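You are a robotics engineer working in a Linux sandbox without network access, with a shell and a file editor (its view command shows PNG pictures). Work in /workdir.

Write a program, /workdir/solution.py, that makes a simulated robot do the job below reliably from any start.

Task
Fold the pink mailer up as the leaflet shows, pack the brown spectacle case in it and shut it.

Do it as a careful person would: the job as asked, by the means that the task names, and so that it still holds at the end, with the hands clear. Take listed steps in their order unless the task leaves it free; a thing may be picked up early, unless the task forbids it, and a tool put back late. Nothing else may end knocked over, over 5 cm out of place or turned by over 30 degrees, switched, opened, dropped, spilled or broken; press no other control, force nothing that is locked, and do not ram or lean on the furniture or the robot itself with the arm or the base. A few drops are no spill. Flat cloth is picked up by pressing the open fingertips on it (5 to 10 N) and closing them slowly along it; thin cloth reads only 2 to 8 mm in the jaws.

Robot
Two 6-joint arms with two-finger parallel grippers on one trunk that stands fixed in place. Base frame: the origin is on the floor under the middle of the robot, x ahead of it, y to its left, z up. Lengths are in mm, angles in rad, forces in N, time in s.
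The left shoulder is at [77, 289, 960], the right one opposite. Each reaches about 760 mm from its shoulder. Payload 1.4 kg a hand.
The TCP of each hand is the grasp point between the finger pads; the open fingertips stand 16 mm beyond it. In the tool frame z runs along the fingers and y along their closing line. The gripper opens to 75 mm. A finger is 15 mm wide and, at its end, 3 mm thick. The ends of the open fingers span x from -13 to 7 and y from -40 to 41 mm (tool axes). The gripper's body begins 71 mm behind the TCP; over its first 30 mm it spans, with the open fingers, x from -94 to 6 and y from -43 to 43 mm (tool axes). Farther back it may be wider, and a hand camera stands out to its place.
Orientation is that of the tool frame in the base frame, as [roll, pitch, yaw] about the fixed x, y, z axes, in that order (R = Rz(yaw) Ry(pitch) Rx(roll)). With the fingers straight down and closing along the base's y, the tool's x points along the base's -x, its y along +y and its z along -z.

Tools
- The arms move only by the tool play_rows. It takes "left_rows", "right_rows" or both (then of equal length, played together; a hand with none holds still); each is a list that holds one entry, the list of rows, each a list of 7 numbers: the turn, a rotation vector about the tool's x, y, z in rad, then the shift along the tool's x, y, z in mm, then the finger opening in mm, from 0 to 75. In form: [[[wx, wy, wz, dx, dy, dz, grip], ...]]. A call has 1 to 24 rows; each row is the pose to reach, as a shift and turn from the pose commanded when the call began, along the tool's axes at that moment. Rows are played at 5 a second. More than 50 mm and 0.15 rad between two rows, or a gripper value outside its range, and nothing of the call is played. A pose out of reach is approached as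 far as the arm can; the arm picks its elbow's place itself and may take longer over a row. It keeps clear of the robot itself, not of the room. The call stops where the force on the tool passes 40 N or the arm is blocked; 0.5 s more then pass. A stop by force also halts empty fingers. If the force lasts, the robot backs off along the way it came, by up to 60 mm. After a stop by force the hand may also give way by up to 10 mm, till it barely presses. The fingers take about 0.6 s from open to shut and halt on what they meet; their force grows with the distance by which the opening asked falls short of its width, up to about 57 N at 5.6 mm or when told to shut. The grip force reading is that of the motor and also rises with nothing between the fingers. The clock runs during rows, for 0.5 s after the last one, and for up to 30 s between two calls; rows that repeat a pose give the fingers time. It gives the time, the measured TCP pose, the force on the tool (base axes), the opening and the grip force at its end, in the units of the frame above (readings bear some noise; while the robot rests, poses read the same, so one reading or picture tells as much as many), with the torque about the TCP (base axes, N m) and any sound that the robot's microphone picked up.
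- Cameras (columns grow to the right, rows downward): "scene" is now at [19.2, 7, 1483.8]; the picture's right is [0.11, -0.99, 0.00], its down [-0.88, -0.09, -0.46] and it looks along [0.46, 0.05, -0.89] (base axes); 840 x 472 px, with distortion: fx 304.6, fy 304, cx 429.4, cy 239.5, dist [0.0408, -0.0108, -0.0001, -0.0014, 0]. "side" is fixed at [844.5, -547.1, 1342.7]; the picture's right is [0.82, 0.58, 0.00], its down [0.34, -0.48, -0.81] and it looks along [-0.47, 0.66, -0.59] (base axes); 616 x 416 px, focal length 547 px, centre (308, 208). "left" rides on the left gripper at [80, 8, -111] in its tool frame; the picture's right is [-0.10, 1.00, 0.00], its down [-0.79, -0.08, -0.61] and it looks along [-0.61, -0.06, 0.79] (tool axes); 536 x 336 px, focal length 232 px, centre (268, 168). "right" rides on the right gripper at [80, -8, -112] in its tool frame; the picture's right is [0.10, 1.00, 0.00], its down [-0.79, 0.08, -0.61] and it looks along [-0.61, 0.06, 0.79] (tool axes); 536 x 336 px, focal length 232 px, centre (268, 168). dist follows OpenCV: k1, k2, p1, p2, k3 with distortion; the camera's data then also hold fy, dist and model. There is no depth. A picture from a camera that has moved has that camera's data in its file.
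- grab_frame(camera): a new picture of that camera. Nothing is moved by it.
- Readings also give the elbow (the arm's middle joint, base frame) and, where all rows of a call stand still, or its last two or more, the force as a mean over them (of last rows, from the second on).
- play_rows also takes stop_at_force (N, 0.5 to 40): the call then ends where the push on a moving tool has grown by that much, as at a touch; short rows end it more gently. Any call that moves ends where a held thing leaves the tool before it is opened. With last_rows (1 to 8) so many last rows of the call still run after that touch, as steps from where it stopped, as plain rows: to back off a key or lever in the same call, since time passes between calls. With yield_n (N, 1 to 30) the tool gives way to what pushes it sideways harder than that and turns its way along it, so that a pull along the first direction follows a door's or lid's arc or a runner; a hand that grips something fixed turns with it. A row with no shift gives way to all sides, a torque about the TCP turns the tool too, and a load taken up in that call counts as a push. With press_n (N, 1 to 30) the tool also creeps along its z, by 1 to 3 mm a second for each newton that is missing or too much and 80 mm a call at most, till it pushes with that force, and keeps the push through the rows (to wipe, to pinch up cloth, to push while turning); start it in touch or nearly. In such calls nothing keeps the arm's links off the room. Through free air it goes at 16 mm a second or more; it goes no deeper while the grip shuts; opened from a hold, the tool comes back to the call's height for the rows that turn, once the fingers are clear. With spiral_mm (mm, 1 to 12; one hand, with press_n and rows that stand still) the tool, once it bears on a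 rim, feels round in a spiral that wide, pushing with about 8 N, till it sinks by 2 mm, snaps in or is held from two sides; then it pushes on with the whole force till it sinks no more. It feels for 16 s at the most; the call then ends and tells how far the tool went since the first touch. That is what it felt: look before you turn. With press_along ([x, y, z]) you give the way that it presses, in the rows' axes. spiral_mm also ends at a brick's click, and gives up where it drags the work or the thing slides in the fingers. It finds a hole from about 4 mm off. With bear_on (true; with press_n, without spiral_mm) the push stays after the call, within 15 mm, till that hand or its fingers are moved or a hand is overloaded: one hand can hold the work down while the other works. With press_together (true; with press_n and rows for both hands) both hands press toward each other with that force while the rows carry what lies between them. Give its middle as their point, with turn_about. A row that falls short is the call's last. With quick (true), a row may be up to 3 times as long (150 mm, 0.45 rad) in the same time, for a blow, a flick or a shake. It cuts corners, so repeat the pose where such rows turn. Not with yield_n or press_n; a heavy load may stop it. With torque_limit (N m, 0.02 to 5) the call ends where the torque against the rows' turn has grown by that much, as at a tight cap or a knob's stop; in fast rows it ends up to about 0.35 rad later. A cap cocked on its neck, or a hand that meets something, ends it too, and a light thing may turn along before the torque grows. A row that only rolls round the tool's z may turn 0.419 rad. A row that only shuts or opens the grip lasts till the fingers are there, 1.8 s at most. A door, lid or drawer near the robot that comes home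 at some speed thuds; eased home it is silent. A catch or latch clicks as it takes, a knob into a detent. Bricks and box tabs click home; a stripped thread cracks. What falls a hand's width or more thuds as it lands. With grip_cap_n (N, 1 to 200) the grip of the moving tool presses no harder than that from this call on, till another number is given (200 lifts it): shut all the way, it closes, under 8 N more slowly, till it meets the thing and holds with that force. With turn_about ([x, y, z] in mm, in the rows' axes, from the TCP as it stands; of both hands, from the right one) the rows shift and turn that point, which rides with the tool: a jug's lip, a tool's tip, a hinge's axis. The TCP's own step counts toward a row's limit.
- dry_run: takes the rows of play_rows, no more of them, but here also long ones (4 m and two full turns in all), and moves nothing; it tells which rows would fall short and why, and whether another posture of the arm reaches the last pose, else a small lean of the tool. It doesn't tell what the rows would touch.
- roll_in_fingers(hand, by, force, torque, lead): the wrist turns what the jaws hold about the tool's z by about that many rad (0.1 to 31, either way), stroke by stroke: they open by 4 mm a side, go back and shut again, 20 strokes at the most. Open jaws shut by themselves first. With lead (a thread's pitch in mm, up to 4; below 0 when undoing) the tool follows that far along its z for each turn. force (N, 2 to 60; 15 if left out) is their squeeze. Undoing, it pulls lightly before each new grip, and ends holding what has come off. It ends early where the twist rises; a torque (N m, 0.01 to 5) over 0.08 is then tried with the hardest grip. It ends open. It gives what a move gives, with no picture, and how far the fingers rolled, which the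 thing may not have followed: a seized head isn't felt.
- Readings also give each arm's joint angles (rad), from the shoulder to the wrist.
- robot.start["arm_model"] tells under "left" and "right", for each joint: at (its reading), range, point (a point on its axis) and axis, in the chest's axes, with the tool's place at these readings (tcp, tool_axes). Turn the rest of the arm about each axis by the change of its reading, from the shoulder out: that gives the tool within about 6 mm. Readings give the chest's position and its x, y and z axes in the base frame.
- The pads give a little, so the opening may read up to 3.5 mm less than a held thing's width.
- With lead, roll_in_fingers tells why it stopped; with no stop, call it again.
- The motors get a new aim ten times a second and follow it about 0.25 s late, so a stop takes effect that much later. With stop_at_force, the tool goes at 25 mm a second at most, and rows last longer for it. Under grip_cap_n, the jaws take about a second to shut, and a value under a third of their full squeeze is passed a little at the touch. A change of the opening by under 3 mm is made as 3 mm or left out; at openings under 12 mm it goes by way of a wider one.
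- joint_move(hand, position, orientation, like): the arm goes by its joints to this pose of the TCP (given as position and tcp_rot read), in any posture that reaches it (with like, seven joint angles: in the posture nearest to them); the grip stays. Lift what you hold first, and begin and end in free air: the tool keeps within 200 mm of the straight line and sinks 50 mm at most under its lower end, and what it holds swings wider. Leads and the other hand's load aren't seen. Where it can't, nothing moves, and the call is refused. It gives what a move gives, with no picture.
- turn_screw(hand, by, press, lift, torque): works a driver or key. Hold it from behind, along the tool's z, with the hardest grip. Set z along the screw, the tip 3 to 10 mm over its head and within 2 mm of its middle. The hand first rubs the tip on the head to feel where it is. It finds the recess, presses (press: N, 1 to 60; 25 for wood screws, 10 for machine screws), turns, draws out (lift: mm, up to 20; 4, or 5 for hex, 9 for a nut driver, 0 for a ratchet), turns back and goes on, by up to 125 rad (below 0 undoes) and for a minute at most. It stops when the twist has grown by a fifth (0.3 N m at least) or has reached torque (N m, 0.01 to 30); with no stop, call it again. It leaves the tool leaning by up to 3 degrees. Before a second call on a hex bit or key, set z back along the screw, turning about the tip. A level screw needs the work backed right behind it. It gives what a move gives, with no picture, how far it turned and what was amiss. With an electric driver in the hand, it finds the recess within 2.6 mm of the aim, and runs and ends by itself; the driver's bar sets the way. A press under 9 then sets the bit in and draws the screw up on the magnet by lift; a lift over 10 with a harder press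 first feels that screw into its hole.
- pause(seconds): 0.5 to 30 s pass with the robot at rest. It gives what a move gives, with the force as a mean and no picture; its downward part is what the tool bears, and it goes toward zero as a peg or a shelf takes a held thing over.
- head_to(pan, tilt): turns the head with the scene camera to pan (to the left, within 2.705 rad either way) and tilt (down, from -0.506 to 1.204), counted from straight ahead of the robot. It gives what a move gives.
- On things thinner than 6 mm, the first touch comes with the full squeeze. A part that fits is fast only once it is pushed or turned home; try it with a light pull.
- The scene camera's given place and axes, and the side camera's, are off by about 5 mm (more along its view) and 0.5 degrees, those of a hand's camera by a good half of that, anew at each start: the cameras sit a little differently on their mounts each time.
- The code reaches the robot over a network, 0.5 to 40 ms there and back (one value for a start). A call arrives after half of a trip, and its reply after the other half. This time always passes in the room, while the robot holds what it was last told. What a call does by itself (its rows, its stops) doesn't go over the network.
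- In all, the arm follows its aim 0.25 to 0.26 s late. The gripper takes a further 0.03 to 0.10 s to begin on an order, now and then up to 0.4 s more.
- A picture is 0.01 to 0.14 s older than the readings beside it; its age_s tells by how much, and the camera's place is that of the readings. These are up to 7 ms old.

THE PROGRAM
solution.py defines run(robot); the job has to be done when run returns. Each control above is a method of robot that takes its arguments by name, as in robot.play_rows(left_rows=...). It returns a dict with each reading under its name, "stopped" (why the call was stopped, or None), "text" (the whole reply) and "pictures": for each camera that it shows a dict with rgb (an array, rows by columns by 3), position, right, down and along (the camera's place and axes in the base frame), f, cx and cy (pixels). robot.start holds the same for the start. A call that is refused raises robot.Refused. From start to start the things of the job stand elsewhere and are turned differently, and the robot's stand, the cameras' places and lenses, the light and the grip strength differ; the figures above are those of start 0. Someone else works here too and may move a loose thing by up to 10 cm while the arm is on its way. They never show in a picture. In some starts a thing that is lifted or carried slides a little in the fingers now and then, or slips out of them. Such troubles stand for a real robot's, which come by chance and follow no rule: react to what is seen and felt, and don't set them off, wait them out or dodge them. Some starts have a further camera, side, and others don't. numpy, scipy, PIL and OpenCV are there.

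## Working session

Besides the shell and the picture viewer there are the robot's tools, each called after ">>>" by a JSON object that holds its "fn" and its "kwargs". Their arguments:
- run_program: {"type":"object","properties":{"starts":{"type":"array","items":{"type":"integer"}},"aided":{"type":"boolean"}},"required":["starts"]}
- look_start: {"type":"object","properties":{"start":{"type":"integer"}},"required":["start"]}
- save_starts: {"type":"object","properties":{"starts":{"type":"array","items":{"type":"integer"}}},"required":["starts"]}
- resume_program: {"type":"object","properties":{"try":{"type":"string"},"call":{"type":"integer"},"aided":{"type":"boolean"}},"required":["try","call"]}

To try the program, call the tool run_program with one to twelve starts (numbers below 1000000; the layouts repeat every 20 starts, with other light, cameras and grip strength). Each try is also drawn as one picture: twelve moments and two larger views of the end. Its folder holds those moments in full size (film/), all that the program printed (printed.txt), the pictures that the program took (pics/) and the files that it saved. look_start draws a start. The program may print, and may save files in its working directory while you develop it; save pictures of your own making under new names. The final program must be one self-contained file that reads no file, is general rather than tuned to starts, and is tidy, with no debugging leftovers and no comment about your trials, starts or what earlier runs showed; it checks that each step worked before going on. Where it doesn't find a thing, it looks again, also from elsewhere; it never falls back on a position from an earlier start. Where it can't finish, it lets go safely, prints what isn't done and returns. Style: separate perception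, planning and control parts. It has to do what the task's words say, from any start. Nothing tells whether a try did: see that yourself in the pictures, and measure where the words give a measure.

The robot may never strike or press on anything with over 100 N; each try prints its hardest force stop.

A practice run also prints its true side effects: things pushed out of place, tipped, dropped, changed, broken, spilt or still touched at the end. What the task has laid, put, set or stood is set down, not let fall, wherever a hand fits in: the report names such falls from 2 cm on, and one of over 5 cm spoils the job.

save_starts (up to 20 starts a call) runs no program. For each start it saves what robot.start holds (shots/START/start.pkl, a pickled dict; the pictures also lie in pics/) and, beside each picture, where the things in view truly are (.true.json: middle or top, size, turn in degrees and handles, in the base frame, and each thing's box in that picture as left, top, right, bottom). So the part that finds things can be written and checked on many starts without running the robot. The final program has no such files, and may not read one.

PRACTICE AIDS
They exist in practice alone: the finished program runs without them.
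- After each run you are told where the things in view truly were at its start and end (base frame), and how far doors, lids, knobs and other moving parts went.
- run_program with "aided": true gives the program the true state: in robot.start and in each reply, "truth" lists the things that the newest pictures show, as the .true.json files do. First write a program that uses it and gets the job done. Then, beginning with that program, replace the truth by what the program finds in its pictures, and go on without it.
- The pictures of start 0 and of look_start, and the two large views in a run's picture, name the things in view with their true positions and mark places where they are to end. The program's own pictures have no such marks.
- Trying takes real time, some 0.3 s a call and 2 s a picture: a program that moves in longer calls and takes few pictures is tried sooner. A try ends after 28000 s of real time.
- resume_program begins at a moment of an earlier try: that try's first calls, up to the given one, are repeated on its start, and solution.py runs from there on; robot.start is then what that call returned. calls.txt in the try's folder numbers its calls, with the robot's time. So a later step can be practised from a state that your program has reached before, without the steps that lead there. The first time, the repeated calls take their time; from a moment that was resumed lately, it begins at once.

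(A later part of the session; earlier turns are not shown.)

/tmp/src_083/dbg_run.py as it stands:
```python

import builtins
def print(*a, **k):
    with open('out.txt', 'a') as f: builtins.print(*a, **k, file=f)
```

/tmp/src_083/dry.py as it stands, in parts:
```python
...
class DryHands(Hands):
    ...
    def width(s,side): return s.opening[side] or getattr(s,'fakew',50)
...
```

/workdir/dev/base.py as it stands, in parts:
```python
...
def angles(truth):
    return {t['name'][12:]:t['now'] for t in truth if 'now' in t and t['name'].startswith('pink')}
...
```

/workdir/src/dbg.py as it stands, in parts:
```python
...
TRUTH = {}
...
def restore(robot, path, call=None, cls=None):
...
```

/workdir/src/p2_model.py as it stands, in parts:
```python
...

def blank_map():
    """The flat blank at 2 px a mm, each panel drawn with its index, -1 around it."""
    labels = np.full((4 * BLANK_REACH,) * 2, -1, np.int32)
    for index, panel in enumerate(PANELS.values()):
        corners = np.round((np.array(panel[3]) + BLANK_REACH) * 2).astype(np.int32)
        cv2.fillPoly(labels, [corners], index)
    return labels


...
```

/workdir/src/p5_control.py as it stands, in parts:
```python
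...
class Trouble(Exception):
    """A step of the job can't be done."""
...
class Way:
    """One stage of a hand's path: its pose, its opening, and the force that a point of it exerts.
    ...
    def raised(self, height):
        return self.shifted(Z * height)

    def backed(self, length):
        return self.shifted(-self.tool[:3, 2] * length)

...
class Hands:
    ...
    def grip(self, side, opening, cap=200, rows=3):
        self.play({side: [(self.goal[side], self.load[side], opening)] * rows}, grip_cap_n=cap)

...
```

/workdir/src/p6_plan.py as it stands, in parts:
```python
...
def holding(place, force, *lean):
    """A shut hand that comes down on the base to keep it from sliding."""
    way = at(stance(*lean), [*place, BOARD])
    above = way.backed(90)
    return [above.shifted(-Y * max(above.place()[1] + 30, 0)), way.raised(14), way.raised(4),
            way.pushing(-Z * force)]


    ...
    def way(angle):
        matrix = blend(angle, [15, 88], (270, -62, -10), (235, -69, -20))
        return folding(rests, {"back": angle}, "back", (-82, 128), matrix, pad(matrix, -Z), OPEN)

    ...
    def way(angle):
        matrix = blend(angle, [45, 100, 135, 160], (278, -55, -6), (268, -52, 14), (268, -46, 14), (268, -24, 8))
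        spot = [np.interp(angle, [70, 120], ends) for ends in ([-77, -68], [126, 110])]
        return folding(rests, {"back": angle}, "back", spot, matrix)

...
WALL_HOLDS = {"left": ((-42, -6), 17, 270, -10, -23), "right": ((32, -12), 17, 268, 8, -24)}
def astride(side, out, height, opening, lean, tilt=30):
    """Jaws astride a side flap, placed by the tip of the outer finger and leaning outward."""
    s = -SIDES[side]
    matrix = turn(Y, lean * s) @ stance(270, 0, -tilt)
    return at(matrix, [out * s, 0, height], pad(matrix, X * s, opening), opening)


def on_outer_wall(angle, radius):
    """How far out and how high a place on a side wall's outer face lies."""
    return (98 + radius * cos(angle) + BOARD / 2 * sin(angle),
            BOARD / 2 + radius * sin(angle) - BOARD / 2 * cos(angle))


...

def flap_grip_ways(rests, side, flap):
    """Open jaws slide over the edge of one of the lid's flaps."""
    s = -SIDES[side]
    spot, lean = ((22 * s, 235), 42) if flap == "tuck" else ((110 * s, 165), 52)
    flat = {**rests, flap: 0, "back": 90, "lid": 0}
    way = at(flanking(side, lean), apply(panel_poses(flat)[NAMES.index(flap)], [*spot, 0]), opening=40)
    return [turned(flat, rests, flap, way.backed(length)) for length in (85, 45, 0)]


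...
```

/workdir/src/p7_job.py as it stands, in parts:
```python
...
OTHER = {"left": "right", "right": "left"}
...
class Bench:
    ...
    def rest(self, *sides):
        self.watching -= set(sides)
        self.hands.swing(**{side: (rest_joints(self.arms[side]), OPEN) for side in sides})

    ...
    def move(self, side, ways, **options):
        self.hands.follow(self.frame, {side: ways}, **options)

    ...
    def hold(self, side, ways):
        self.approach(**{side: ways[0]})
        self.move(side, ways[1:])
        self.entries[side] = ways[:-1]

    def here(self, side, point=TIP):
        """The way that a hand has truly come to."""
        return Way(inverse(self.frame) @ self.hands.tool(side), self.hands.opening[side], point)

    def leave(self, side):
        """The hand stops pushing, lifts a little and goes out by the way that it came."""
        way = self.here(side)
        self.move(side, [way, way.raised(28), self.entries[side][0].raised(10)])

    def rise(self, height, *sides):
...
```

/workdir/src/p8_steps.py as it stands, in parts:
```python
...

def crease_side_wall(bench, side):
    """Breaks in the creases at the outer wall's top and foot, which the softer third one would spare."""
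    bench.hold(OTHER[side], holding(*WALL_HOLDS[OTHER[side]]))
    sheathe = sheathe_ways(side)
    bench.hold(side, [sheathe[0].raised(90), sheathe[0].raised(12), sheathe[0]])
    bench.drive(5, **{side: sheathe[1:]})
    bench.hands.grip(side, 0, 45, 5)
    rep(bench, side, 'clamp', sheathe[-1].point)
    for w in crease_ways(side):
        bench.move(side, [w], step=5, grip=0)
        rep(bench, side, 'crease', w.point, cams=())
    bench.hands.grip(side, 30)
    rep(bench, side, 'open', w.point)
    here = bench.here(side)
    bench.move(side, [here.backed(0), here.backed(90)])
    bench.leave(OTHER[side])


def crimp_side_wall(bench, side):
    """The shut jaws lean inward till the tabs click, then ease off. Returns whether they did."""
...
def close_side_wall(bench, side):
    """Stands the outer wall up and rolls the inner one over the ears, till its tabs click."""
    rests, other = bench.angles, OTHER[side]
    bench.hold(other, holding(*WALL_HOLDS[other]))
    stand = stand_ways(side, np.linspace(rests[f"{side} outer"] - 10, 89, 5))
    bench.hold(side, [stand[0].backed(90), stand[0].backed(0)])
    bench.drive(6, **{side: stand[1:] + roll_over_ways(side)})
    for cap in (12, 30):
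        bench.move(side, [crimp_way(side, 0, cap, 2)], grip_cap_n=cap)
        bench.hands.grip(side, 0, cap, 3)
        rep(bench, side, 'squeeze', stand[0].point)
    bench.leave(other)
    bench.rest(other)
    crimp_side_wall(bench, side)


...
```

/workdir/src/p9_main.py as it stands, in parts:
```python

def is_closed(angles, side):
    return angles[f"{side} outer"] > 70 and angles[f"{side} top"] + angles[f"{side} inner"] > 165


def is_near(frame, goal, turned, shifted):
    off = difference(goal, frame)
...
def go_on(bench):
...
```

```bash
cd /workdir/src; cat p4_vision.py dbg.py dbg_run.py x_a.py x_b.py; cat ../brief
```

```text
# ------------------------------------------------------------------ perception


def image_of(picture, points):
    """The pixels at which points in the camera's frame show."""
    depth = np.maximum(points[..., 2], 1)
    x, y = points[..., 0] / depth, points[..., 1] / depth
    if "dist" in picture:
        k1, k2, p1, p2 = picture["dist"][:4]
        r2 = np.minimum(x * x + y * y, 4)
        gain = 1 + k1 * r2 + k2 * r2 * r2
        x, y = (x * gain + 2 * p1 * x * y + p2 * (r2 + 2 * x * x),
                y * gain + p1 * (r2 + 2 * y * y) + 2 * p2 * x * y)
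    return np.stack([picture["cx"] + picture["f"] * x,
                     picture["cy"] + picture.get("fy", picture["f"]) * y], -1) - 0.5


class View:
    """One picture with its camera."""

    def __init__(self, picture, camera, table_colour=None):
        self.picture, self.camera, self.slack = picture, camera, np.full(6, 1e-3)
        self.rgb = cv2.GaussianBlur(picture["rgb"].astype(np.float32), (0, 0), 0.7) + 4
        self.chroma = np.log(self.rgb[..., [0, 2]] / self.rgb[..., [1]])
        self.free = np.ones(self.rgb.shape[:2], np.uint8)
        self.table_colour = self.find_table_colour() if table_colour is None else table_colour
        red, blue = np.moveaxis(self.chroma - self.table_colour, -1, 0)
        self.red, self.blue = red, blue
        self.pink = np.clip(np.minimum(red / 0.2, blue / 0.13), 0, 1).astype(np.float32)
        dark = (self.rgb[..., 1] < 0.4 * np.percentile(self.rgb[..., 1], 90)) & (red < 0.15)
        dark = cv2.morphologyEx(dark.astype(np.uint8), cv2.MORPH_OPEN, np.ones((5, 5)))
        self.free[cv2.dilate(dark, np.ones((3, 3))) > 0] = 0

    def project(self, points):
        return image_of(self.picture, apply(inverse(self.camera), points))

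    def hide(self, points):
        """Leaves out the part of the picture that the hull of the points covers."""
        local = apply(inverse(self.camera), points)
        local = local[local[:, 2] > 10]
        if len(local) > 2:
            hull = cv2.convexHull(np.round(image_of(self.picture, local)).astype(np.int32))
            cv2.fillConvexPoly(self.free, hull, 0)
            cv2.polylines(self.free, [hull], True, 0, 7)

    @staticmethod
    def sample(image, pixels, outside=0.0):
        return map_coordinates(image, [pixels[..., 1], pixels[..., 0]], order=1, cval=outside)

    def from_above(self, image, height=0.0):
        """The image as a map of the table, one cell for each point of GRID."""
        return self.sample(image.astype(np.float32), self.project(GRID + Z * height))

    def find_table_colour(self):
        green = self.from_above(self.rgb[..., 1])
        lit = green > 0.6 * np.percentile(green[green > 0], 90)
        colours = np.stack([self.from_above(self.chroma[..., k])[lit] for k in (0, 1)], -1)
        colours = colours[np.abs(colours - [0.06, -0.14]).max(1) < 0.16]
        return np.median(colours, 0)


CELL = 4.0
GRID = np.stack(np.meshgrid(np.arange(-100, 1000, CELL), np.arange(-560, 700, CELL), [TABLE_Z],
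                            indexing="ij"), -1)[:, :, 0]


def cell_of(points):
    return (points[..., :2] - GRID[0, 0, :2]) / CELL


def find_blank(view, yaws=range(-180, 180, 3)):
    """Matches the flat blank's shape on the table: its frame and the share of it that is seen."""
    pink = view.from_above(view.pink * view.free, BOARD)
    bare = view.from_above((np.hypot(view.red, view.blue) < 0.1) & (view.rgb[..., 1] > 70)
                           & (view.free > 0), BOARD)
    span = np.arange(-BLANK_REACH - 20, BLANK_REACH + 21, CELL)
    around = np.stack(np.meshgrid(span, span, [0], indexing="ij"), -1)[:, :, 0]
    best = (-np.inf, None)
    for yaw in yaws:
        inside = (panel_at(around @ turn(Z, yaw)) >= 0).astype(np.float32)
        ring = cv2.dilate(inside, np.ones((11, 11))) - inside
        score = (cv2.filter2D(pink, -1, inside - ring, borderType=cv2.BORDER_CONSTANT)
                 - cv2.filter2D(bare, -1, inside, borderType=cv2.BORDER_CONSTANT)) / inside.sum()
        if score.max() > best[0]:
            x, y, _ = GRID[np.unravel_index(score.argmax(), score.shape)]
            best = (score.max(), on_table(x, y, yaw))
    return best[1], best[0]


class Outline:
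    """The mailer's edges that a view should show, for a guess at its frame and angles."""

    def __init__(self, view, frame, angles):
        poses = panel_poses(angles)
        eye = apply(inverse(frame), view.camera[:3, 3])
        facing = np.sign([apply(inverse(p), eye)[2] for p in poses])
        flat = EDGE_POINT + Z * BOARD / 2 * facing[EDGE_PANEL, None]

        def place(points):
            return place_points(poses, EDGE_PANEL, points)

        def show(points):
            return view.project(apply(frame, place(points)))

        pixels = show(flat)
        along = show(flat + 0.5 * np.cross(Z, EDGE_NORMAL)) - pixels
        normals = along[:, ::-1] * [1, -1] / (np.linalg.norm(along, axis=1)[:, None] + 1e-9)
        spread = ((show(flat + 0.5 * EDGE_NORMAL) - pixels) * normals).sum(1) * 2
        normals *= np.sign(spread)[:, None]
        mm_a_pixel = 1 / np.maximum(np.abs(spread), 0.02)[:, None]
        ahead = apply(inverse(view.camera) @ frame, place(flat))[:, 2] > 20
        seen = (ahead & (np.abs(spread) > 0.1) & (view.sample(view.free, pixels) > 0)
                & (first_hit(poses, eye, place(flat - EDGE_NORMAL)) == EDGE_PANEL))
        behind = np.maximum(*[first_hit(poses, eye, place(flat + EDGE_NORMAL * (1 + k * mm_a_pixel)))
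                              for k in (1, 3)])
        self.panel, self.flat, self.behind = EDGE_PANEL[seen], flat[seen], behind[seen]
        self.pixels, self.normals = pixels[seen], normals[seen]


def place_points(poses, panels, points):
    return np.einsum("nij,nj->ni", poses[panels, :3, :3], points) + poses[panels, :3, 3]


def find_pink_rims(view, pixels, normals, reach):
    """Along each normal, the step from pink to something else: whether found, and how far off."""
    steps = np.arange(-reach - 3, reach + 3.1, 0.5)
    line = pixels[:, None] + normals[:, None] * steps[:, None]
    pink, free = view.sample(view.pink, line), view.sample(view.free, line)
    tint = view.sample(view.rgb[..., 0] - view.rgb[..., 1] * np.exp(view.table_colour[0]), line)
    inner, outer = (pink[:, :-12] + pink[:, 2:-10]) / 2, (pink[:, 12:] + pink[:, 10:-2]) / 2
    usable = (inner > 0.65) & (outer < 0.45) & (free[:, :-12] > 0) & (free[:, 12:] > 0)
    fall = np.maximum(tint[:, 5:-7] - tint[:, 7:-5], 0) * usable
    offsets = steps[6:-6]
    best = (fall * np.exp(-0.5 * (offsets / reach) ** 2)).argmax(1)
    fall = np.maximum(tint[:, 5:-7] - tint[:, 7:-5], 0) * (np.abs(offsets - offsets[best, None]) <= 2)
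    found = usable[np.arange(len(best)), best] & (fall.max(1) > 2.5)
    return found, (fall ** 2 * offsets).sum(1) / ((fall ** 2).sum(1) + 1e-9)


class Fit:
    """Lays the mailer's outline on one or more views.

    spread is how far its frame may be off (turns, then shifts, in its own axes);
    loose names the angles to fit as well, each with how far it may be off.
    """

    def __init__(self, views, frame, angles, spread, loose=None, reaches=(16, 8, 4, 2.5)):
        self.views, self.start, self.guess, self.loose = views, frame, angles, loose or {}
        spread = np.concatenate([spread, list(self.loose.values())] + [v.slack for v in views])
        self.x = np.zeros(len(spread))
        self.place()
        for reach in reaches:
            matches = [self.match(k, reach) for k in range(len(views))]
            for _ in range(4):
                parts = [self.misses(k, *match[:4]) for k, match in enumerate(matches)]
                miss, slopes = (np.concatenate(part) for part in zip(*parts))
                weighted = slopes.T / (max(reach / 4, 1.0) ** 2 + (2 * miss) ** 2)
                self.information = weighted @ slopes
                self.x -= np.linalg.solve(self.information + np.diag(spread ** -2.0),
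                                          weighted @ miss + self.x / spread ** 2)
                self.place()
        self.share = (np.abs(miss) < 1.2).sum() / max(sum(match[4] for match in matches), 50)
        self.doubt = np.sqrt(np.diag(np.linalg.inv(self.information + np.diag(spread ** -2.0))))

    def place(self):
        frame, folds, cameras = np.split(self.x, [6, 6 + len(self.loose)])
        self.frame = self.start @ nudge(frame)
        self.angles = {**self.guess, **{name: self.guess.get(name, 0) + change
                                        for name, change in zip(self.loose, folds)}}
        self.poses = panel_poses(self.angles)
        self.cameras = [view.camera @ nudge(change)
                        for view, change in zip(self.views, cameras.reshape(-1, 6))]

    def match(self, k, reach):
        """The outline's points that are found in a view, where, and how many were sought."""
        view = self.views[k]
        outline = Outline(view, view.camera @ inverse(self.cameras[k]) @ self.frame, self.angles)
        rim = np.flatnonzero(outline.behind < 0)
        found, offsets = find_pink_rims(view, outline.pixels[rim], outline.normals[rim], reach)
        use = rim[found]
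        goals = outline.pixels[use] + outline.normals[use] * offsets[found, None]
        return outline.panel[use], outline.flat[use], goals, outline.normals[use], len(rim)

    def misses(self, k, panels, flat, goals, normals):
        """By how many pixels the matched points are off, and how that changes with the fit."""
        def off(points):
            return ((image_of(self.views[k].picture, points) - goals) * normals).sum(1)

        def twist(points, gradient):
            return np.c_[np.radians(np.cross(points, gradient)), gradient]

        points, seen_from = place_points(self.poses, panels, flat), inverse(self.cameras[k]) @ self.frame
        local = apply(seen_from, points)
        gradient = np.stack([off(local + 0.1 * e) - off(local) for e in (X, Y, Z)], -1) / 0.1
        slopes = np.zeros((len(points), len(self.x)))
        slopes[:, :6] = twist(points, gradient @ seen_from[:3, :3])
        creases, axes = crease_lines(self.poses)
        for column, j in enumerate(map(NAMES.index, self.loose), 6):
            slopes[:, column] = CARRIES[j, panels] * np.radians(
                np.cross(points - creases[j], slopes[:, 3:6]) @ axes[j])
        first = 6 + len(self.loose) + 6 * k
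        slopes[:, first:first + 6] = -twist(local, gradient)
        return off(local), slopes


def find_table(view, frame):
    """A map of how far inside the table's top each point of GRID lies."""
    green = view.from_above(view.rgb[..., 1])
    bare = view.from_above(np.hypot(view.red, view.blue) < 0.09) > 0.5
    covered = view.from_above((view.pink > 0.3) | (view.red > 0.25)) > 0.5
    top = (bare & (green > 0.55 * np.percentile(green[bare], 80))) | covered
    top = cv2.morphologyEx(top.astype(np.uint8), cv2.MORPH_CLOSE, np.ones((4, 4)))
    labels = cv2.connectedComponents(cv2.morphologyEx(top, cv2.MORPH_OPEN, np.ones((9, 9))))[1]
    top = binary_fill_holes(labels == labels[tuple(cell_of(frame[:3, 3]).astype(int))])
    return distance_transform_edt(top) * CELL


def least_margin(table, points):
    return map_coordinates(table, cell_of(points).T, order=1).min()


def case_hull():
    """Points on the spectacle case, whose edges are rounded."""
    ball = [(cos(a) * cos(b), sin(a) * cos(b), sin(b))
            for a in range(0, 360, 30) for b in range(-90, 91, 30)]
    return np.array([Z * CASE[2] / 2 + np.sign(np.round(p, 3) + 1e-4) * (CASE / 2 - 11)
                     + np.multiply(p, 11) for p in ball])


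CASE_HULL = case_hull()


def find_case(view, near=None):
    """The spectacle case's frame on the table, fitted to a brown patch; None if none fits."""
    brown = ((view.red > 0.26) & (view.blue < -0.06) & (view.free > 0)).astype(np.uint8)
    brown = cv2.morphologyEx(brown, cv2.MORPH_CLOSE, np.ones((5, 5)))
    count, labels = cv2.connectedComponents(brown)
    cells = view.sample(labels, np.round(view.project(GRID + Z * CASE[2] / 2)))
    ways = np.array([(cos(a), sin(a)) for a in range(0, 360, 10)])
    best = (np.inf, None)
    for label in range(1, count):
        spots = GRID[cells == label][:, :2]
        if not 0.6 < len(spots) * CELL ** 2 / (CASE[0] * CASE[1]) < 3:
            continue
        if near is not None and np.linalg.norm(spots.mean(0) - near[:2]) > 200:
            continue
        extent = (np.argwhere(labels == label)[:, ::-1] @ ways.T).max(0)

        def misses(x):
            return (view.project(apply(on_table(*x), CASE_HULL)) @ ways.T).max(0) - extent

        along = np.linalg.svd(spots - spots.mean(0), full_matrices=False)[2][0]
        x = least_squares(misses, [*spots.mean(0), bearing(along)], loss="soft_l1").x
        scale = np.linalg.norm(on_table(*x)[:3, 3] - view.camera[:3, 3]) / view.picture["f"]
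        miss = np.abs(misses(x)).mean() * scale
        if miss < min(best[0], 7):
            best = (miss, on_table(*x))
    return best[1]


def find_apexes(arm, pictures):
    """The pixels at which the open fingers' dark tips end in the hand's own pictures."""
    grey = np.median([picture["rgb"].mean(-1) for picture in pictures], 0)
    steps = np.stack(np.meshgrid(*[np.arange(-14, 14.1, 0.25)] * 2), -1)
    apexes = []
    for guess in image_of(pictures[0], apply(inverse(arm.mount), APEXES)):
        patch = View.sample(grey, guess + steps)
        dark = steps[patch < np.percentile(patch, [3, 70]).mean()]
        top = dark[dark[:, 1] < dark[:, 1].min() + 1.5]
        apexes.append(guess + [top[:, 0].mean(), top[:, 1].min()])
    return np.array(apexes)


class Sighting:
    """The flat blank as a hand's camera saw it."""

    def __init__(self, joints, view, fit):
        self.joints, self.picture = joints, view.picture
        self.blank = inverse(view.camera) @ fit.frame
        doubt = (4 * np.linalg.inv(fit.information[:6, :6] + 1e-6 * np.eye(6))
                 + np.diag([0.15] * 3 + [0.7] * 3) ** 2)
        self.weight = np.linalg.cholesky(np.linalg.inv(doubt)).T


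def calibrate(arms, sightings, frame):
    """Finds both arms' errors from their sightings of the blank, and returns its frame."""
    apexes = {side: find_apexes(arm, [s.picture for s in sightings[side]])
              for side, arm in arms.items()}

    def misses(x):
        now, result = frame @ nudge(np.r_[0, 0, x[:3], 0]), [x[:3] / [3, 10, 10]]
        for (side, arm), errors in zip(arms.items(), x[3:].reshape(2, -1)):
            arm.errors = errors
            tips = image_of(sightings[side][0].picture, apply(inverse(arm.true_mount()), APEXES))
            result += [errors / arm.ERROR_SPREAD, (tips - apexes[side]).ravel() / 0.5]
            result += [s.weight @ difference(s.blank, inverse(arm.true_camera(s.joints)) @ now)
                       for s in sightings[side]]
        return np.concatenate(result)

    guess = np.zeros(3 + 2 * len(Arm.ERROR_SPREAD))
    best = least_squares(misses, guess, loss="soft_l1", f_scale=2, max_nfev=15).x
    return frame @ nudge(np.r_[0, 0, best[:3], 0]), np.sqrt(np.mean(misses(best) ** 2))



import pickle, time, traceback
np.set_printoptions(suppress=True, linewidth=200)
LOG = []
TRUE_NAMES = {'front wall': 'front', 'back wall': 'back', 'lid': 'lid', 'tuck flap': 'tuck'}
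for _s in SIDES:
    TRUE_NAMES.update({f'{_s} outer wall': f'{_s} outer', f'{_s} wall top': f'{_s} top', f'{_s} inner wall': f'{_s} inner', f'{_s} front ear': f'{_s} front ear', f'{_s} back ear': f'{_s} back ear', f'{_s} lid wing': f'{_s} wing'})
def true_frame(truth):
    m = [t for t in truth or [] if t['name'] == 'pink mailer']
    return on_table(*m[0]['centre'][:2], m[0]['yaw']) if m else None
MID = {n: np.r_[(np.min(p[3], 0) + np.max(p[3], 0)) / 2, 0] for n, p in PANELS.items()}
def true_angles(truth):
    seen = {TRUE_NAMES[t['name'][12:]]: t for t in truth or [] if t['name'][12:] in TRUE_NAMES and 'now' in t}
    A = {k: t['now'] for k, t in seen.items()}; F = true_frame(truth)
    stale = [n for n in NAMES[1:] if n not in A and any(carries(n, k) for k in seen)]
    if stale and F is not None:
        old = TRUTH.get('A', {})
        def res(x):
            P = panel_poses({**A, **dict(zip(stale, x))})
            return np.r_[np.concatenate([apply(F @ P[NAMES.index(k)], MID[k]) - t['centre'] for k, t in seen.items()]), .02 * (x - [old.get(n, 0) for n in stale])]
        A.update(zip(stale, least_squares(res, [old.get(n, 0) + .1 for n in stale]).x))
    return A
def slim(r): return {k: v for k, v in r.items() if k not in ('pictures', 'text', 'truth')}
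def dump(robot): pickle.dump(dict(log=LOG, start=robot.start), open('log.pkl', 'wb'))
TRUTH = {}
SHORT = {n: ''.join(w[0] for w in n.split()).upper() if ' ' in n else n for n in NAMES}
def rep(b, side, label, point=TIP, cams=('side',)):
    h = b.hands
    for c in cams:
        r = b.robot.grab_frame(camera=c if TRUTH.get('side', 1) else 'scene'); TRUTH['F'] = true_frame(r['truth']) if true_frame(r['truth']) is not None else TRUTH.get('F')
        TRUTH.setdefault('A', {}).update(true_angles(r['truth']))
    if not cams:
        t = h.reading.get('truth'); TRUTH.setdefault('A', {}).update(true_angles(t))
        if true_frame(t) is not None: TRUTH['F'] = true_frame(t)
    G = inverse(b.frame); T = G @ h.tool(side); want = G @ h.arms[side].true_pose(h.goal[side]); d = difference(b.frame, TRUTH['off'] @ TRUTH['F'])
    was = TRUTH.get('was', {}); TRUTH['was'] = dict(TRUTH['A'])
    print(f"{label:8s}{side[0]} tip", apply(T, point).round(0), 'err', (apply(T, point) - apply(want, point)).round(0), 'rot', round(np.linalg.norm(difference(want, T)[:3])), 'f', (G[:3, :3] @ h.reading[side + '_contact_force']).round(0),
          f"w{h.width(side):.0f}/{h.reading[side + '_grasp_force']:.0f}N", 'box', d[2:5].round(0), ' '.join(f'{SHORT[k]}={v:.0f}' for k, v in TRUTH['A'].items() if abs(v - was.get(k, 0)) > 1.5))
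def zs(b):
    t = b.robot.grab_frame(camera='scene')['truth']
    print('    z', {SHORT[TRUE_NAMES[x['name'][12:]]]: apply(inverse(b.frame), apply(TRUTH['off'], x['centre'])).round(0).tolist() for x in t if x['name'][12:] in ('front wall', 'right front ear', 'left front ear', 'lid')})
def state(b, name='state', quiet=False):
    h = b.hands
    d = dict(clock=h.reading['clock'], frame=b.frame, angles=b.angles, table_colour=b.table_colour, errors={s: a.errors for s, a in h.arms.items()}, mounts={s: a.mount for s, a in h.arms.items()}, arms={s: vars(a) for s, a in h.arms.items()},
             hands={k: getattr(h, k) for k in 'commanded sense aim goal load opening'.split()}, truth=dict(TRUTH), extra={k: v for k, v in vars(b).items() if k not in ('robot', 'hands', 'shot', 'views', 'arms', 'entries')})
    pickle.dump(d, open(name + '.pkl', 'wb')); quiet or print('STATE', name, 'clock', h.reading['clock'])
class Counted:
    def __init__(s, robot): s._r = robot
    def __getattr__(s, k):
        a = getattr(s._r, k)
        if k in ('start', 'Refused'): return a
        def f(*x, **y):
            TRUTH['calls'] = TRUTH.get('calls', 0) + 1
            return a(*x, **y)
        return f
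def restore(robot, path, call=None, cls=None):
    robot = Counted(robot)
    d = pickle.load(open(path, 'rb')); cls = cls or Aided; b = cls.__new__(cls); h = Hands.__new__(Hands)
    ref = Hands(type('R', (), dict(start=pickle.load(open('/workdir/shots/0/start.pkl', 'rb'))))); vars(h).update(vars(ref))
    h.robot, h.reading = robot, robot.start; vars(h).update(d['hands'])
    for s in SIDES: vars(h.arms[s]).update(d['arms'][s])
    b.entries = {}; b.packed = False; vars(b).update(d['extra']); b.robot, b.hands, b.arms = robot, h, h.arms; TRUTH.update(d['truth']); TRUTH['calls'] = call or TRUTH['calls']
    assert abs(d.get('clock', robot.start['clock']) - robot.start['clock']) < .6, 'wrong call'
    return b
def fmt(A): return ' '.join(f'{SHORT[k]}={v:.0f}' for k, v in A.items() if abs(v) > 1.5)
class Aided(Bench):
    """frame by vision, angles by truth; logs each look"""
    def __init__(self, robot): Bench.__init__(self, Counted(robot)); TRUTH['side'] = 'side' in robot.start['pictures']
    def view(self, camera):
        v = Bench.view(self, camera); t = self.shot.get('truth')
        TRUTH.setdefault('A', {}).update(true_angles(t)); TRUTH['T'] = t
        if true_frame(t) is not None: TRUTH['F'] = true_frame(t)
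        for c in t or []:
            if c['name'] == 'brown spectacle case': TRUTH['C'] = c
        return v
    def survey(self):
        Bench.survey(self); TRUTH['off'] = self.frame @ inverse(TRUTH['F'])
    def estimate(self, views, shift):
        before = self.frame, dict(self.angles)
        if 'side' in self.robot.start['pictures'] or TRUTH.get('side', 1):
            try: TRUTH['A'].update(true_angles(self.robot.grab_frame(camera='side')['truth']))
            except self.robot.Refused: TRUTH['side'] = 0; TRUTH['calls'] -= 1
        self.angles = {**self.angles, **TRUTH['A']}; self.frame = ref = TRUTH['off'] @ TRUTH['F']
        fit = Bench.estimate(self, views, 5)
        n = TRUTH['n'] = TRUTH.get('n', 0) + 1
        pickle.dump(dict(views=[(v.picture, v.camera, v.table_colour, v.free) for v in views], before=before, frame=self.frame, angles=self.angles, truth=TRUTH['T']), open(f'look{n:02d}.pkl', 'wb'))
        print(f"LOOK{n} call {TRUTH.get('calls')} t{self.hands.reading['clock']:.0f} at {self.frame[0,3]:.0f},{self.frame[1,3]:.0f},{heading(self.frame):.0f} moved", difference(before[0], self.frame)[2:5].round(0), 'vs', difference(ref, self.frame)[2:5].round(0), f'{fit.share:.2f}', fmt(self.angles), *(['case', apply(inverse(TRUTH['F']), TRUTH['C']['centre']).round(), round(wrap(2 * (TRUTH['C']['yaw'] - heading(TRUTH['F']))) / 2)] if getattr(self, 'packed', 0) else []))
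        state(self, f's{n:02d}', quiet=True)
        return fit
def _on_step(h, side, frame, way, extra):
    if not TRUTH.get('verbose') or not way.drive.any(): return
    t = h.reading.get('truth'); A = TRUTH.setdefault('A', {}); old = dict(A); A.update(true_angles(t))
    if true_frame(t) is not None: TRUTH['F'] = true_frame(t)
    p = apply(inverse(frame) @ h.tool(side), way.point)
    print(f"  {side[0]}", p.round(0), 'err', (p - way.place()).round(0), f'F{np.linalg.norm(way.force):.0f}{extra:+.0f}', 'box', difference(frame, TRUTH['off'] @ TRUTH['F'])[2:5].round(0), ' '.join(f'{SHORT[k]}={v:.0f}' for k, v in A.items() if abs(v - old.get(k, 0)) > .7))
Hands.on_step = _on_step

def _on_reply(h):
    extra = [l for l in h.reading['text'].split('\n') if not l.startswith(('clock', 'left_', 'right_', 'chest', 'head', 'left joints', 'right joints', 'stops so far'))]
    if extra: print('  !!', f"t{h.reading['clock']:.0f}", extra)
    F = true_frame(h.reading.get('truth'))
    if F is not None:
        d = difference(TRUTH.get('last', F), F)
        if np.linalg.norm(d[2:5] * [2, 1, 1]) > 5:
            fr = [f for f in traceback.extract_stack() if f.name not in ('<module>', 'run', 'main', 'do_job', 'go_on', 'attempt', '_on_reply', 'play') and f.filename == 'solution.py']
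            print('  ~~ box', d[2:5].round().astype(int).tolist(), 'call', TRUTH['calls'], fr[0].name, '|', fr[0].line[:70])
        if np.linalg.norm(d[2:5] * [2, 1, 1]) > 5 or 'last' not in TRUTH: TRUTH['last'] = F
    if TRUTH.get('both'):
        print('     ', TRUTH['calls'], *[f"{s[0]} {difference(h.arms[s].chain(h.aim[s])[0], read_pose(h.reading, s)).round()} q{np.degrees(h.joints(s)).round()}" for s in SIDES], [l for l in h.reading['text'].split('\n') if ' joints' in l or 'stops' in l])
Hands.on_reply = _on_reply

import builtins
def print(*a, **k):
    text = ' '.join(map(str, a))
    text = re.sub(r'\[[-\d. ]+\]', lambda m: '[' + ' '.join(str(int(float(x))) if float(x) == int(float(x)) else x for x in m[0][1:-1].split()) + ']', text)
    with open('out.txt', 'a') as f: builtins.print(text, file=f)
def run(robot):
    try: main(robot)
    except Trouble as e: print('TROUBLE', e)
    except Exception: print('TROUBLE', traceback.format_exc()[-700:].replace('\n', ' '))
def main(robot): do_job(Aided(robot))
def main(robot):
    b = restore(robot, '/workdir/runs/084_start1/s06.pkl')
    def leave(side):
        way = b.here(side); rep(b, side, 'a'); zs(b)
        for w in [way, way.raised(12), way.raised(28), b.entries[side][0].raised(10)]:
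            b.move(side, [w]); rep(b, side, 'b'); zs(b)
    b.leave = leave
    raise_back_wall(b)
#!/bin/sh
# brief RUN : one line per step
for d in /workdir/runs/$1*; do echo "=== $d"; grep -h '~~\|^LOOK\|^>>\|TROUBLE\|^case\|^calib\|^[a-z_]*: \|!!' $d/out.txt | python3 -c "
import sys,re
old={};pre=''
for l in sys.stdin:
    l=l.rstrip()
    if l.startswith('>>'): pre+=l[3:]+' ';continue
    if l.startswith('LOOK'):
        A=dict(re.findall(r'(\w+)=(-?\d+)',l));ch=' '.join(f'{k}={v}' for k,v in {**{k:'0' for k in old},**A}.items() if abs(int(v)-int(old.get(k,0)))>2);old=A
        m=re.match(r'LOOK(\d+) call (\d+) t(\d+) at (\S+) moved (\[.*?\]) vs (\[.*?\]) (\S+)',l);c=re.search(r'case.*',l)
        sq=lambda s:re.sub(r'[ .]+',' ',s).replace('[ ','[').replace(' ]',']').replace('-0','0')
        print(f'{m[1]}@{m[2]} {pre}{m[4]} {sq(m[5])} {ch}',sq(c[0]) if c else '');pre=''
    else: print('   ',re.sub(r'the commanded pose is now the measured one|approached as far as the arm can','',l.strip())[:150])
"; tail -3 $d/printed.txt 2>/dev/null; done
```

```bash
cd /workdir/src; python3 - <<'E'
import re
p='p7_job.py'; s=open(p).read()
s=s.replace("""        self.move(side, [way, way.raised(28), self.entries[side][0].raised(10)])
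""","""        self.move(side, [way, way.raised(30)])
        self.move(side, [self.entries[side][0].raised(10)])
""")
open(p,'w').write(s)
p='p8_steps.py'; s=open(p).read()
s=s.replace('''def crease_side_wall(bench, side):
    """Breaks in the creases at the outer wall's top and foot, which the softer third one would spare."""
    bench.hold(OTHER[side], holding(*WALL_HOLDS[OTHER[side]]))
''','''def hold_tray(bench, side):
    """A hand keeps the tray in place: by the roll on its side if that is closed, else by the base."""
    if not is_closed(bench.angles, side):
        return bench.hold(side, holding(*WALL_HOLDS[side]))
    grasp = roll_grasp(side)
    bench.hold(side, [grasp.raised(90), grasp.raised(40), grasp])
    bench.hands.grip(side, 0, 30, 3)
    bench.move(side, [Way(bench.here(side).tool, 0, force=-Z * 10)])


def release_tray(bench, side):
    if is_closed(bench.angles, side):
        bench.move(side, [bench.here(side)])
        bench.hands.grip(side, roll_grasp(side).opening, rows=2)
    bench.leave(side)


def crease_side_wall(bench, side):
    """Breaks in the creases at the outer wall's top and foot, which the softer third one would spare."""
    hold_tray(bench, OTHER[side])
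''')
s=s.replace('''    bench.move(side, [here.backed(0), here.backed(90)])
    bench.leave(OTHER[side])
''','''    bench.move(side, [here.backed(0), here.backed(90)])
    release_tray(bench, OTHER[side])
''')
s=s.replace('''    bench.hold(other, holding(*WALL_HOLDS[other]))
    stand =''','''    hold_tray(bench, other)
    stand =''')
s=s.replace('''    bench.leave(other)
    bench.rest(other)
    crimp_side_wall(bench, side)''','''    if bench.hands.width(side) < 5:
        raise Trouble(f"the {side} wall isn't in the jaws")
    release_tray(bench, other)
    bench.rest(other)
    crimp_side_wall(bench, side)''')
open(p,'w').write(s)
p='p6_plan.py'; s=open(p).read()
s=s.replace('''def on_outer_wall(angle''','''def roll_grasp(side):
    return astride(side, 112, 24, 36, 0, 40)


def on_outer_wall(angle''')
s=s.replace('''def flap_grip_ways''','''def flap_grip_ways''')
open(p,'w').write(s)
p='p9_main.py'; s=open(p).read()
s=s.replace('''def is_closed(angles, side):
    return angles[f"{side} outer"] > 70 and angles[f"{side} top"] + angles[f"{side} inner"] > 165


''','')
open(p,'w').write(s)
p='p2_model.py'; s=open(p).read()
s=s.replace('''def blank_map():''','''def is_closed(angles, side):
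    return angles[f"{side} outer"] > 70 and angles[f"{side} top"] + angles[f"{side} inner"] > 165


def blank_map():''')
open(p,'w').write(s)
E
cat > x_b.py <<'E'
def main(robot):
    b = restore(robot, '/workdir/runs/087_start1/s12.pkl'); TRUTH['verbose']=1
    go_on(b)
E
./mk x_b.py; cat chk.py | head -80; cat dry.py; ../brief 087
```

```text
exec(open('/workdir/src/lib.py').read())
from scipy.spatial import ConvexHull
ST0=pickle.load(open('/workdir/shots/0/start.pkl','rb'))
def box_(x,y,z): return np.array([(a,b,c) for a in x for b in y for c in z],float)
def dense(V,step=14):
    H=ConvexHull(V);P=[V]
    for a,b in {tuple(sorted((s[i],s[(i+1)%3]))) for s in H.simplices for i in range(3)}:
        n=int(np.linalg.norm(V[a]-V[b])/step)
        if n:P.append(V[a]+(V[b]-V[a])*((np.arange(n)+1)/(n+1))[:,None])
    return np.vstack(P),np.unique(H.equations.round(4),axis=0)
_c={}
def parts(side,op):
    k=(side,round(op/4))
    if k not in _c:
        y=8*SIDES[side]
        _c[k]=[dense(V) for V in(finger_corners(1,op),finger_corners(-1,op),PALM.astype(float),box_((-82,-5),(-32,32),(-90,-190)),box_((55,100),(y-22,y+22),(-84,-135)),box_((-5,55),(-20,20),(-95,-130)))]
    return _c[k]
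_lk,_X=pickle.load(open('/workdir/dev/spheres.pkl','rb'));_m=(_X[:,3]>13);_lk,_X=_lk[_m],_X[_m]
def spheres(ch):
    T,P,A=ch;z=T[:3,2]
    def fr(o,x,y): x=unit(x);y=unit(y-x*(y@x));return pose(np.c_[x,y,np.cross(x,y)],o)
    Fs=np.array([T,fr(P[5],A[4],np.cross(z,A[4])),fr(P[3],A[4],A[3]),fr(P[3],P[3]-P[2],A[3])])
    C=np.einsum('kij,kj->ki',Fs[_lk,:3,:3],_X[:,:3])+Fs[_lk,:3,3]
    return np.vstack([C,P[3],P[4],P[5],(P[4]+P[5])/2]),np.r_[_X[:,3],38,34,34,34]
def sdist(side,op,T,pts,skip=None):
    L=apply(inverse(T),pts)
    return np.min([(L@E[:,:3].T+E[:,3]).max(1) for k,(_,E) in enumerate(parts(side,op)) if k!=skip],0)
_g=np.stack(np.meshgrid(np.arange(-210,211,7.),np.arange(-110,265,7.),[0.],indexing='ij'),-1).reshape(-1,3);_l=panel_at(_g)
PP=np.vstack([_g[_l>=0],EDGE_POINT]);PL=np.r_[_l[_l>=0],EDGE_PANEL]
def check(F,ways,angles,q0=None,ignore=()):
    """ways {side: Way in box frame} -> dict of clearances"""
    out={};geo={};q={}
    pts=place_points(panel_poses(angles),PL,PP)
    for s,w in ways.items():
        arm=ARMS[s];q[s],miss=arm.solve(F@w.tool,(q0 or Q0)[s]);ch=arm.chain(q[s]);op=w.opening or 0
        out[s[0]+'lim']=np.degrees(min((q[s]-arm.limits[0]).min(),(arm.limits[1]-q[s]).min(),2.95-q[s][2],q[s][2]-.35)) if miss<1 else -miss
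        P=apply(F@w.tool,np.vstack([p for p,_ in parts(s,op)]));C,R=spheres(ch);geo[s]=(P,C,R,op,F@w.tool)
        beam=lambda p:np.linalg.norm(np.maximum(np.c_[p[:,0]-185,p[:,2]-845],0),axis=1)+np.minimum(np.maximum(p[:,0]-185,p[:,2]-845),0)
        out[s[0]+'beam']=min(beam(P).min(),(beam(C)-R).min())
        leaf=lambda p:np.maximum((545+max(F[1,3]+20,0)*1.05+.5*(p[:,2]-740)-p@INWARD)*.9,p[:,2]-1060)
        out[s[0]+'leaf']=min(leaf(P).min(),(leaf(C)-R).min())
        loc=apply(inverse(F@w.tool),P);out[s[0]+'tab']=min(P[loc[:,2]<-10,2].min(),(C[:,2]-R).min())-740
        d=np.minimum(sdist(s,op,w.tool,pts,(0 if w.point[1]>0 else 1) if getattr(w,'skip',0) else None),(np.linalg.norm(apply(F,pts)[:,None]-C,axis=2)-R).min(1))-1.4
        for i,n in enumerate(NAMES):
            if n not in ignore and n!='base' and abs(pts[PL==i,2]).max()>4 and d[PL==i].min()<8: out[s[0]+':'+n]=d[PL==i].min()
    if len(geo)==2:
        a,b=geo['left'],geo['right']
        out['arms']=min(sdist('left',a[3],a[4],b[0]).min(),sdist('right',b[3],b[4],a[0]).min(),(sdist('left',a[3],a[4],b[1])-b[2]).min(),(sdist('right',b[3],b[4],a[1])-a[2]).min(),(np.linalg.norm(a[1][:,None]-b[1],axis=2)-a[2][:,None]-b[2]).min())
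    return out,q
ARMS={s:Arm(ST0,s) for s in SIDES};Q0={s:ARMS[s].home for s in SIDES}
def report(name,frames,steps,ignore=()):
    """steps: list of (ways, angles)"""
    print('==',name)
    for F in frames:
        worst={};q=None
        for k,(ways,angles) in enumerate(steps):
            o,qq=check(F,ways,angles,q,ignore);q={**Q0,**(q or {}),**qq}
            for key,v in o.items():
                if key not in worst or v<worst[key][0]: worst[key]=(v,k)
        print(f'  ({F[0,3]:.0f},{F[1,3]:.0f},{heading(F):.0f})',' '.join(f'{key}={v:.0f}@{k}' for key,(v,k) in worst.items() if v<25))
from scipy.optimize import minimize
FR=[on_table(410,-25,-70),on_table(425,85,-70)]
def margin(frames,steps,ignore,cap=22):
    v=[]
    for F in frames:
        q=None
        for ways,angles in steps:
            o,qq=check(F,ways,angles,q,ignore);q={**Q0,**(q or {}),**qq}
            v+=[x*(2.5 if ':' in k else 2 if 'tab' in k else 1) for k,x in o.items() if not any(k.endswith(i) for i in ignore)]
    v=np.minimum(np.array(v),cap+20);return -6*np.log(np.exp(-np.maximum(v,-60)/6).sum())
def optimise(name,build,x0,scale,ignore=(),frames=None,n=120,pen=lambda x:0):
    frames=frames or FR;x=np.array(x0,float);sc=np.array(scale,float);rng=np.random.default_rng(0)
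    f=lambda x:margin(frames,build(x),ignore)-pen(x);best=f(x);s=1.
    for k in range(n):
        y=x+sc*s*rng.normal(size=len(x))*(rng.random(len(x))<.5);v=f(y)
        if v>best:x,best,s=y,v,min(s*1.3,1.5)
        else:s=max(s*.95,.25)
    report(f'{name} {x.round(0).astype(int).tolist()} {best:.0f}',frames,build(x),ignore);return x
exec(open('/workdir/src/chk.py').read())
import inspect
def checkq(F,q,ops,angles):
    out={};geo={};pts=place_points(panel_poses(angles),PL,PP)
    for s in q:
        arm=ARMS[s];ch=arm.chain(q[s]);op=ops[s];T=ch[0]
        out[s[0]+'lim']=np.degrees(min((q[s]-arm.limits[0]).min(),(arm.limits[1]-q[s]).min(),2.95-q[s][2],q[s][2]-.35))
        P=apply(T,np.vstack([p for p,_ in parts(s,op)]));C,R=spheres(ch);geo[s]=(P,C,R,op,T)
        beam=lambda p:np.linalg.norm(np.maximum(np.c_[p[:,0]-185,p[:,2]-845],0),axis=1)+np.minimum(np.maximum(p[:,0]-185,p[:,2]-845),0)
        out[s[0]+'beam']=min(beam(P).min(),(beam(C)-R).min())
        leaf=lambda p:np.maximum((545+max(F[1,3]+20,0)*1.05+.5*(p[:,2]-740)-p@INWARD)*.9,p[:,2]-1060)
        out[s[0]+'leaf']=min(leaf(P).min(),(leaf(C)-R).min())
        loc=apply(inverse(T),P);out[s[0]+'tab']=min(P[loc[:,2]<-10,2].min(),(C[:,2]-R).min())-740
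        d=np.minimum(sdist(s,op,inverse(F)@T,pts),(np.linalg.norm(apply(F,pts)[:,None]-C,axis=2)-R).min(1))-1.4
        for i,n in enumerate(NAMES):
            if abs(pts[PL==i,2]).max()>4: out[s[0]+':'+SHORT[n]]=d[PL==i].min()
    a,b=geo['left'],geo['right']
    out['arms']=min(sdist('left',a[3],a[4],b[0]).min(),sdist('right',b[3],b[4],a[0]).min(),(sdist('left',a[3],a[4],b[1])-b[2]).min(),(sdist('right',b[3],b[4],a[1])-a[2]).min(),(np.linalg.norm(a[1][:,None]-b[1],axis=2)-a[2][:,None]-b[2]).min())
    return out
class DryHands(Hands):
    def joints(s,side): return s.goal[side] if hasattr(s,'goal') else s.arms[side].home
    def width(s,side): return s.opening[side] or getattr(s,'fakew',50)
    def on_step(s,*a): pass
    def play(s,paths,**o):
        fr=[f for f in inspect.stack(0) if 'p8_' in f.filename or 'p9_' in f.filename];key=(fr[0].function,fr[0].lineno) if fr else ('?',0)
        if key!=s.key: s.flush();s.key=key
        n=max(map(len,paths.values()))
        for k in range(n):
            for side,p in paths.items(): s.goal[side],s.load[side],s.opening[side]=p[max((k+1)*len(p)//n-1,0)]
            s.n+=1
            if k%2 and k<n-1: continue
            A={**s.b.angles,**(fr[0].frame.f_locals.get('rests',{}) if fr else {})}
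            for kk,v in checkq(s.b.frame,s.goal,s.opening,A).items():
                if kk[0] in [x[0] for x in paths] or kk=='arms':
                    if kk not in s.worst or v<s.worst[kk][0]: s.worst[kk]=(v,s.n)
    def flush(s):
        t=' '.join(f'{k}={v:.0f}@{n}' for k,(v,n) in s.worst.items() if v<(8 if ':' in k else 12 if 'tab' in k or 'lim' in k else 20))
        if t: print(f'  {s.key[0]}:{s.key[1]} n{s.n}',t)
        s.worst={};s.n=0
class Dry(Bench):
    def __init__(b,F,angles):
        b.hands=h=DryHands(type('R',(),dict(start=ST0)));h.b=b;h.key=None;h.worst={};h.n=0;b.arms=h.arms;b.frame=F;b.angles=dict(angles);b.watching=set(SIDES);b.entries={}
        t=apply(F,[0,20,20])
        for s in SIDES: h.goal[s]=lookout_joints(b.arms[s],t,heading(F)+LOOKOUTS[s])
    def look(b,*a,**k):
        b.angles.update(getattr(b,'after',{}));b.withdraw(*SIDES);b.hands.flush()
def rep(*a,**k): pass
def dry(f,angles,*a,after={},frames=None,**k):
    for F in frames or [on_table(410,-20,-74),on_table(428,90,-68)]:
        print(f'== {f.__name__} {a} ({F[0,3]:.0f},{F[1,3]:.0f},{heading(F):.0f})');b=Dry(F,{**dict.fromkeys(NAMES[1:],0),**angles});b.after=after
        try: f(b,*a,**k)
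        except Trouble as e: print('TROUBLE',e,b.hands.key)
        b.hands.flush()
def zs(b): pass
=== /workdir/runs/087_start1
    ~~ box [-2, 2, 3] call 170 raise_back_wall | bench.hold("left", [behind.shifted([-100, -40, 80]), behind.shifted([-
    ~~ box [1, 42, -61] call 188 raise_back_wall | bench.leave("right")
    ~~ box [6, -6, -13] call 189 look | self.withdraw(*SIDES)
7@194 raise_back_wall 1 393,22,-62 [4 35 -71] front=18 back=75 LI=21 LBE=-8 RI=20 RBE=-8 
8@224 raise_front_wall 1 394,21,-61 [1 1 0] front=87 LFE=-35 RFE=-35 
    ~~ box [-9, -39, 56] call 229 shift_tray | bench.move("left", [held], step=6)
9@236 shift_tray 1 423,83,-71 [-1 1 -3]  
10@274 fold_ears left 1 423,83,-70 [0 0 0] front=75 back=70 LFE=90 LBE=82 
11@312 fold_ears right 1 423,83,-70 [0 0 0] RFE=85 RBE=80 
12@346 crease_side_wall right 1 423,82,-70 [0 1 0] RI=5 RO=25 RT=51 
    ~~ box [4, 10, 24] call 350 square_back_wall | bend_flaps(bench, {"left": "left wing"}, BACK_FOLDS)
    ~~ box [2, -9, -5] call 353 square_back_wall | bend_flaps(bench, {"left": "left wing"}, BACK_FOLDS)
    ~~ box [-6, -1, 6] call 357 square_back_wall | bend_flaps(bench, {"left": "left wing"}, BACK_FOLDS)
13@365 square_back_wall 1 446,88,-71 [0 2 25] back=83 RO=18 lid=12 
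    ~~ box [0, -1, -21] call 370 shift_tray | bench.move("left", [held], step=6)
14@377 shift_tray 2 425,82,-70 [0 3 -1] front=86 back=80 
    !! t642 ['heard: click, click']
15@422 close_side_wall right 1 428,83,-69 [1 0 3] back=88 RO=89 RT=84 RI=95 RFE=90 RBE=90 
    !! t667 ['the right forearm leant on something, up to 14 N', 'stopped in row 13 (right hand): the arm was blocked (forearm on something outside); ']
    ~~ box [5, 3, 11] call 425 crease_side_wall | bench.hold(OTHER[side], holding(*WALL_HOLDS[OTHER[side]]))
    crease_side_wall: stopped in row 13 (right hand): the arm was blocked (forearm on something outside); 
16@433 crease_side_wall left 1 438,85,-65 [4 1 10]  
    !! t683 ['the right forearm leant on something, up to 14 N', 'stopped in row 13 (right hand): the arm was blocked (forearm on something outside); ']
    ~~ box [4, 2, 11] call 436 crease_side_wall | bench.hold(OTHER[side], holding(*WALL_HOLDS[OTHER[side]]))
    crease_side_wall: stopped in row 13 (right hand): the arm was blocked (forearm on something outside); 
17@444 crease_side_wall left 2 448,88,-61 [4 2 10]  
    ~~ box [-8, -8, -21] call 449 shift_tray | bench.move("left", [held], step=6)
18@456 shift_tray 3 427,82,-70 [0 3 1]  
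    !! t718 ['the right forearm leant on something, up to 14 N', 'stopped in row 13 (right hand): the arm was blocked (forearm on something outside); ']
    ~~ box [1, 2, 5] call 459 crease_side_wall | bench.hold(OTHER[side], holding(*WALL_HOLDS[OTHER[side]]))
    crease_side_wall: stopped in row 13 (right hand): the arm was blocked (forearm on something outside); 
19@467 crease_side_wall left 3 431,84,-68 [2 0 5]  
    !! t733 ['the right forearm leant on something, up to 14 N', 'stopped in row 13 (right hand): the arm was blocked (forearm on something outside); ']
    ~~ box [3, 2, 6] call 470 crease_side_wall | bench.hold(OTHER[side], holding(*WALL_HOLDS[OTHER[side]]))
    crease_side_wall: stopped in row 13 (right hand): the arm was blocked (forearm on something outside); 
20@478 crease_side_wall left 4 438,85,-65 [2 2 6]  
    TROUBLE crease_side_wall left doesn't succeed
```

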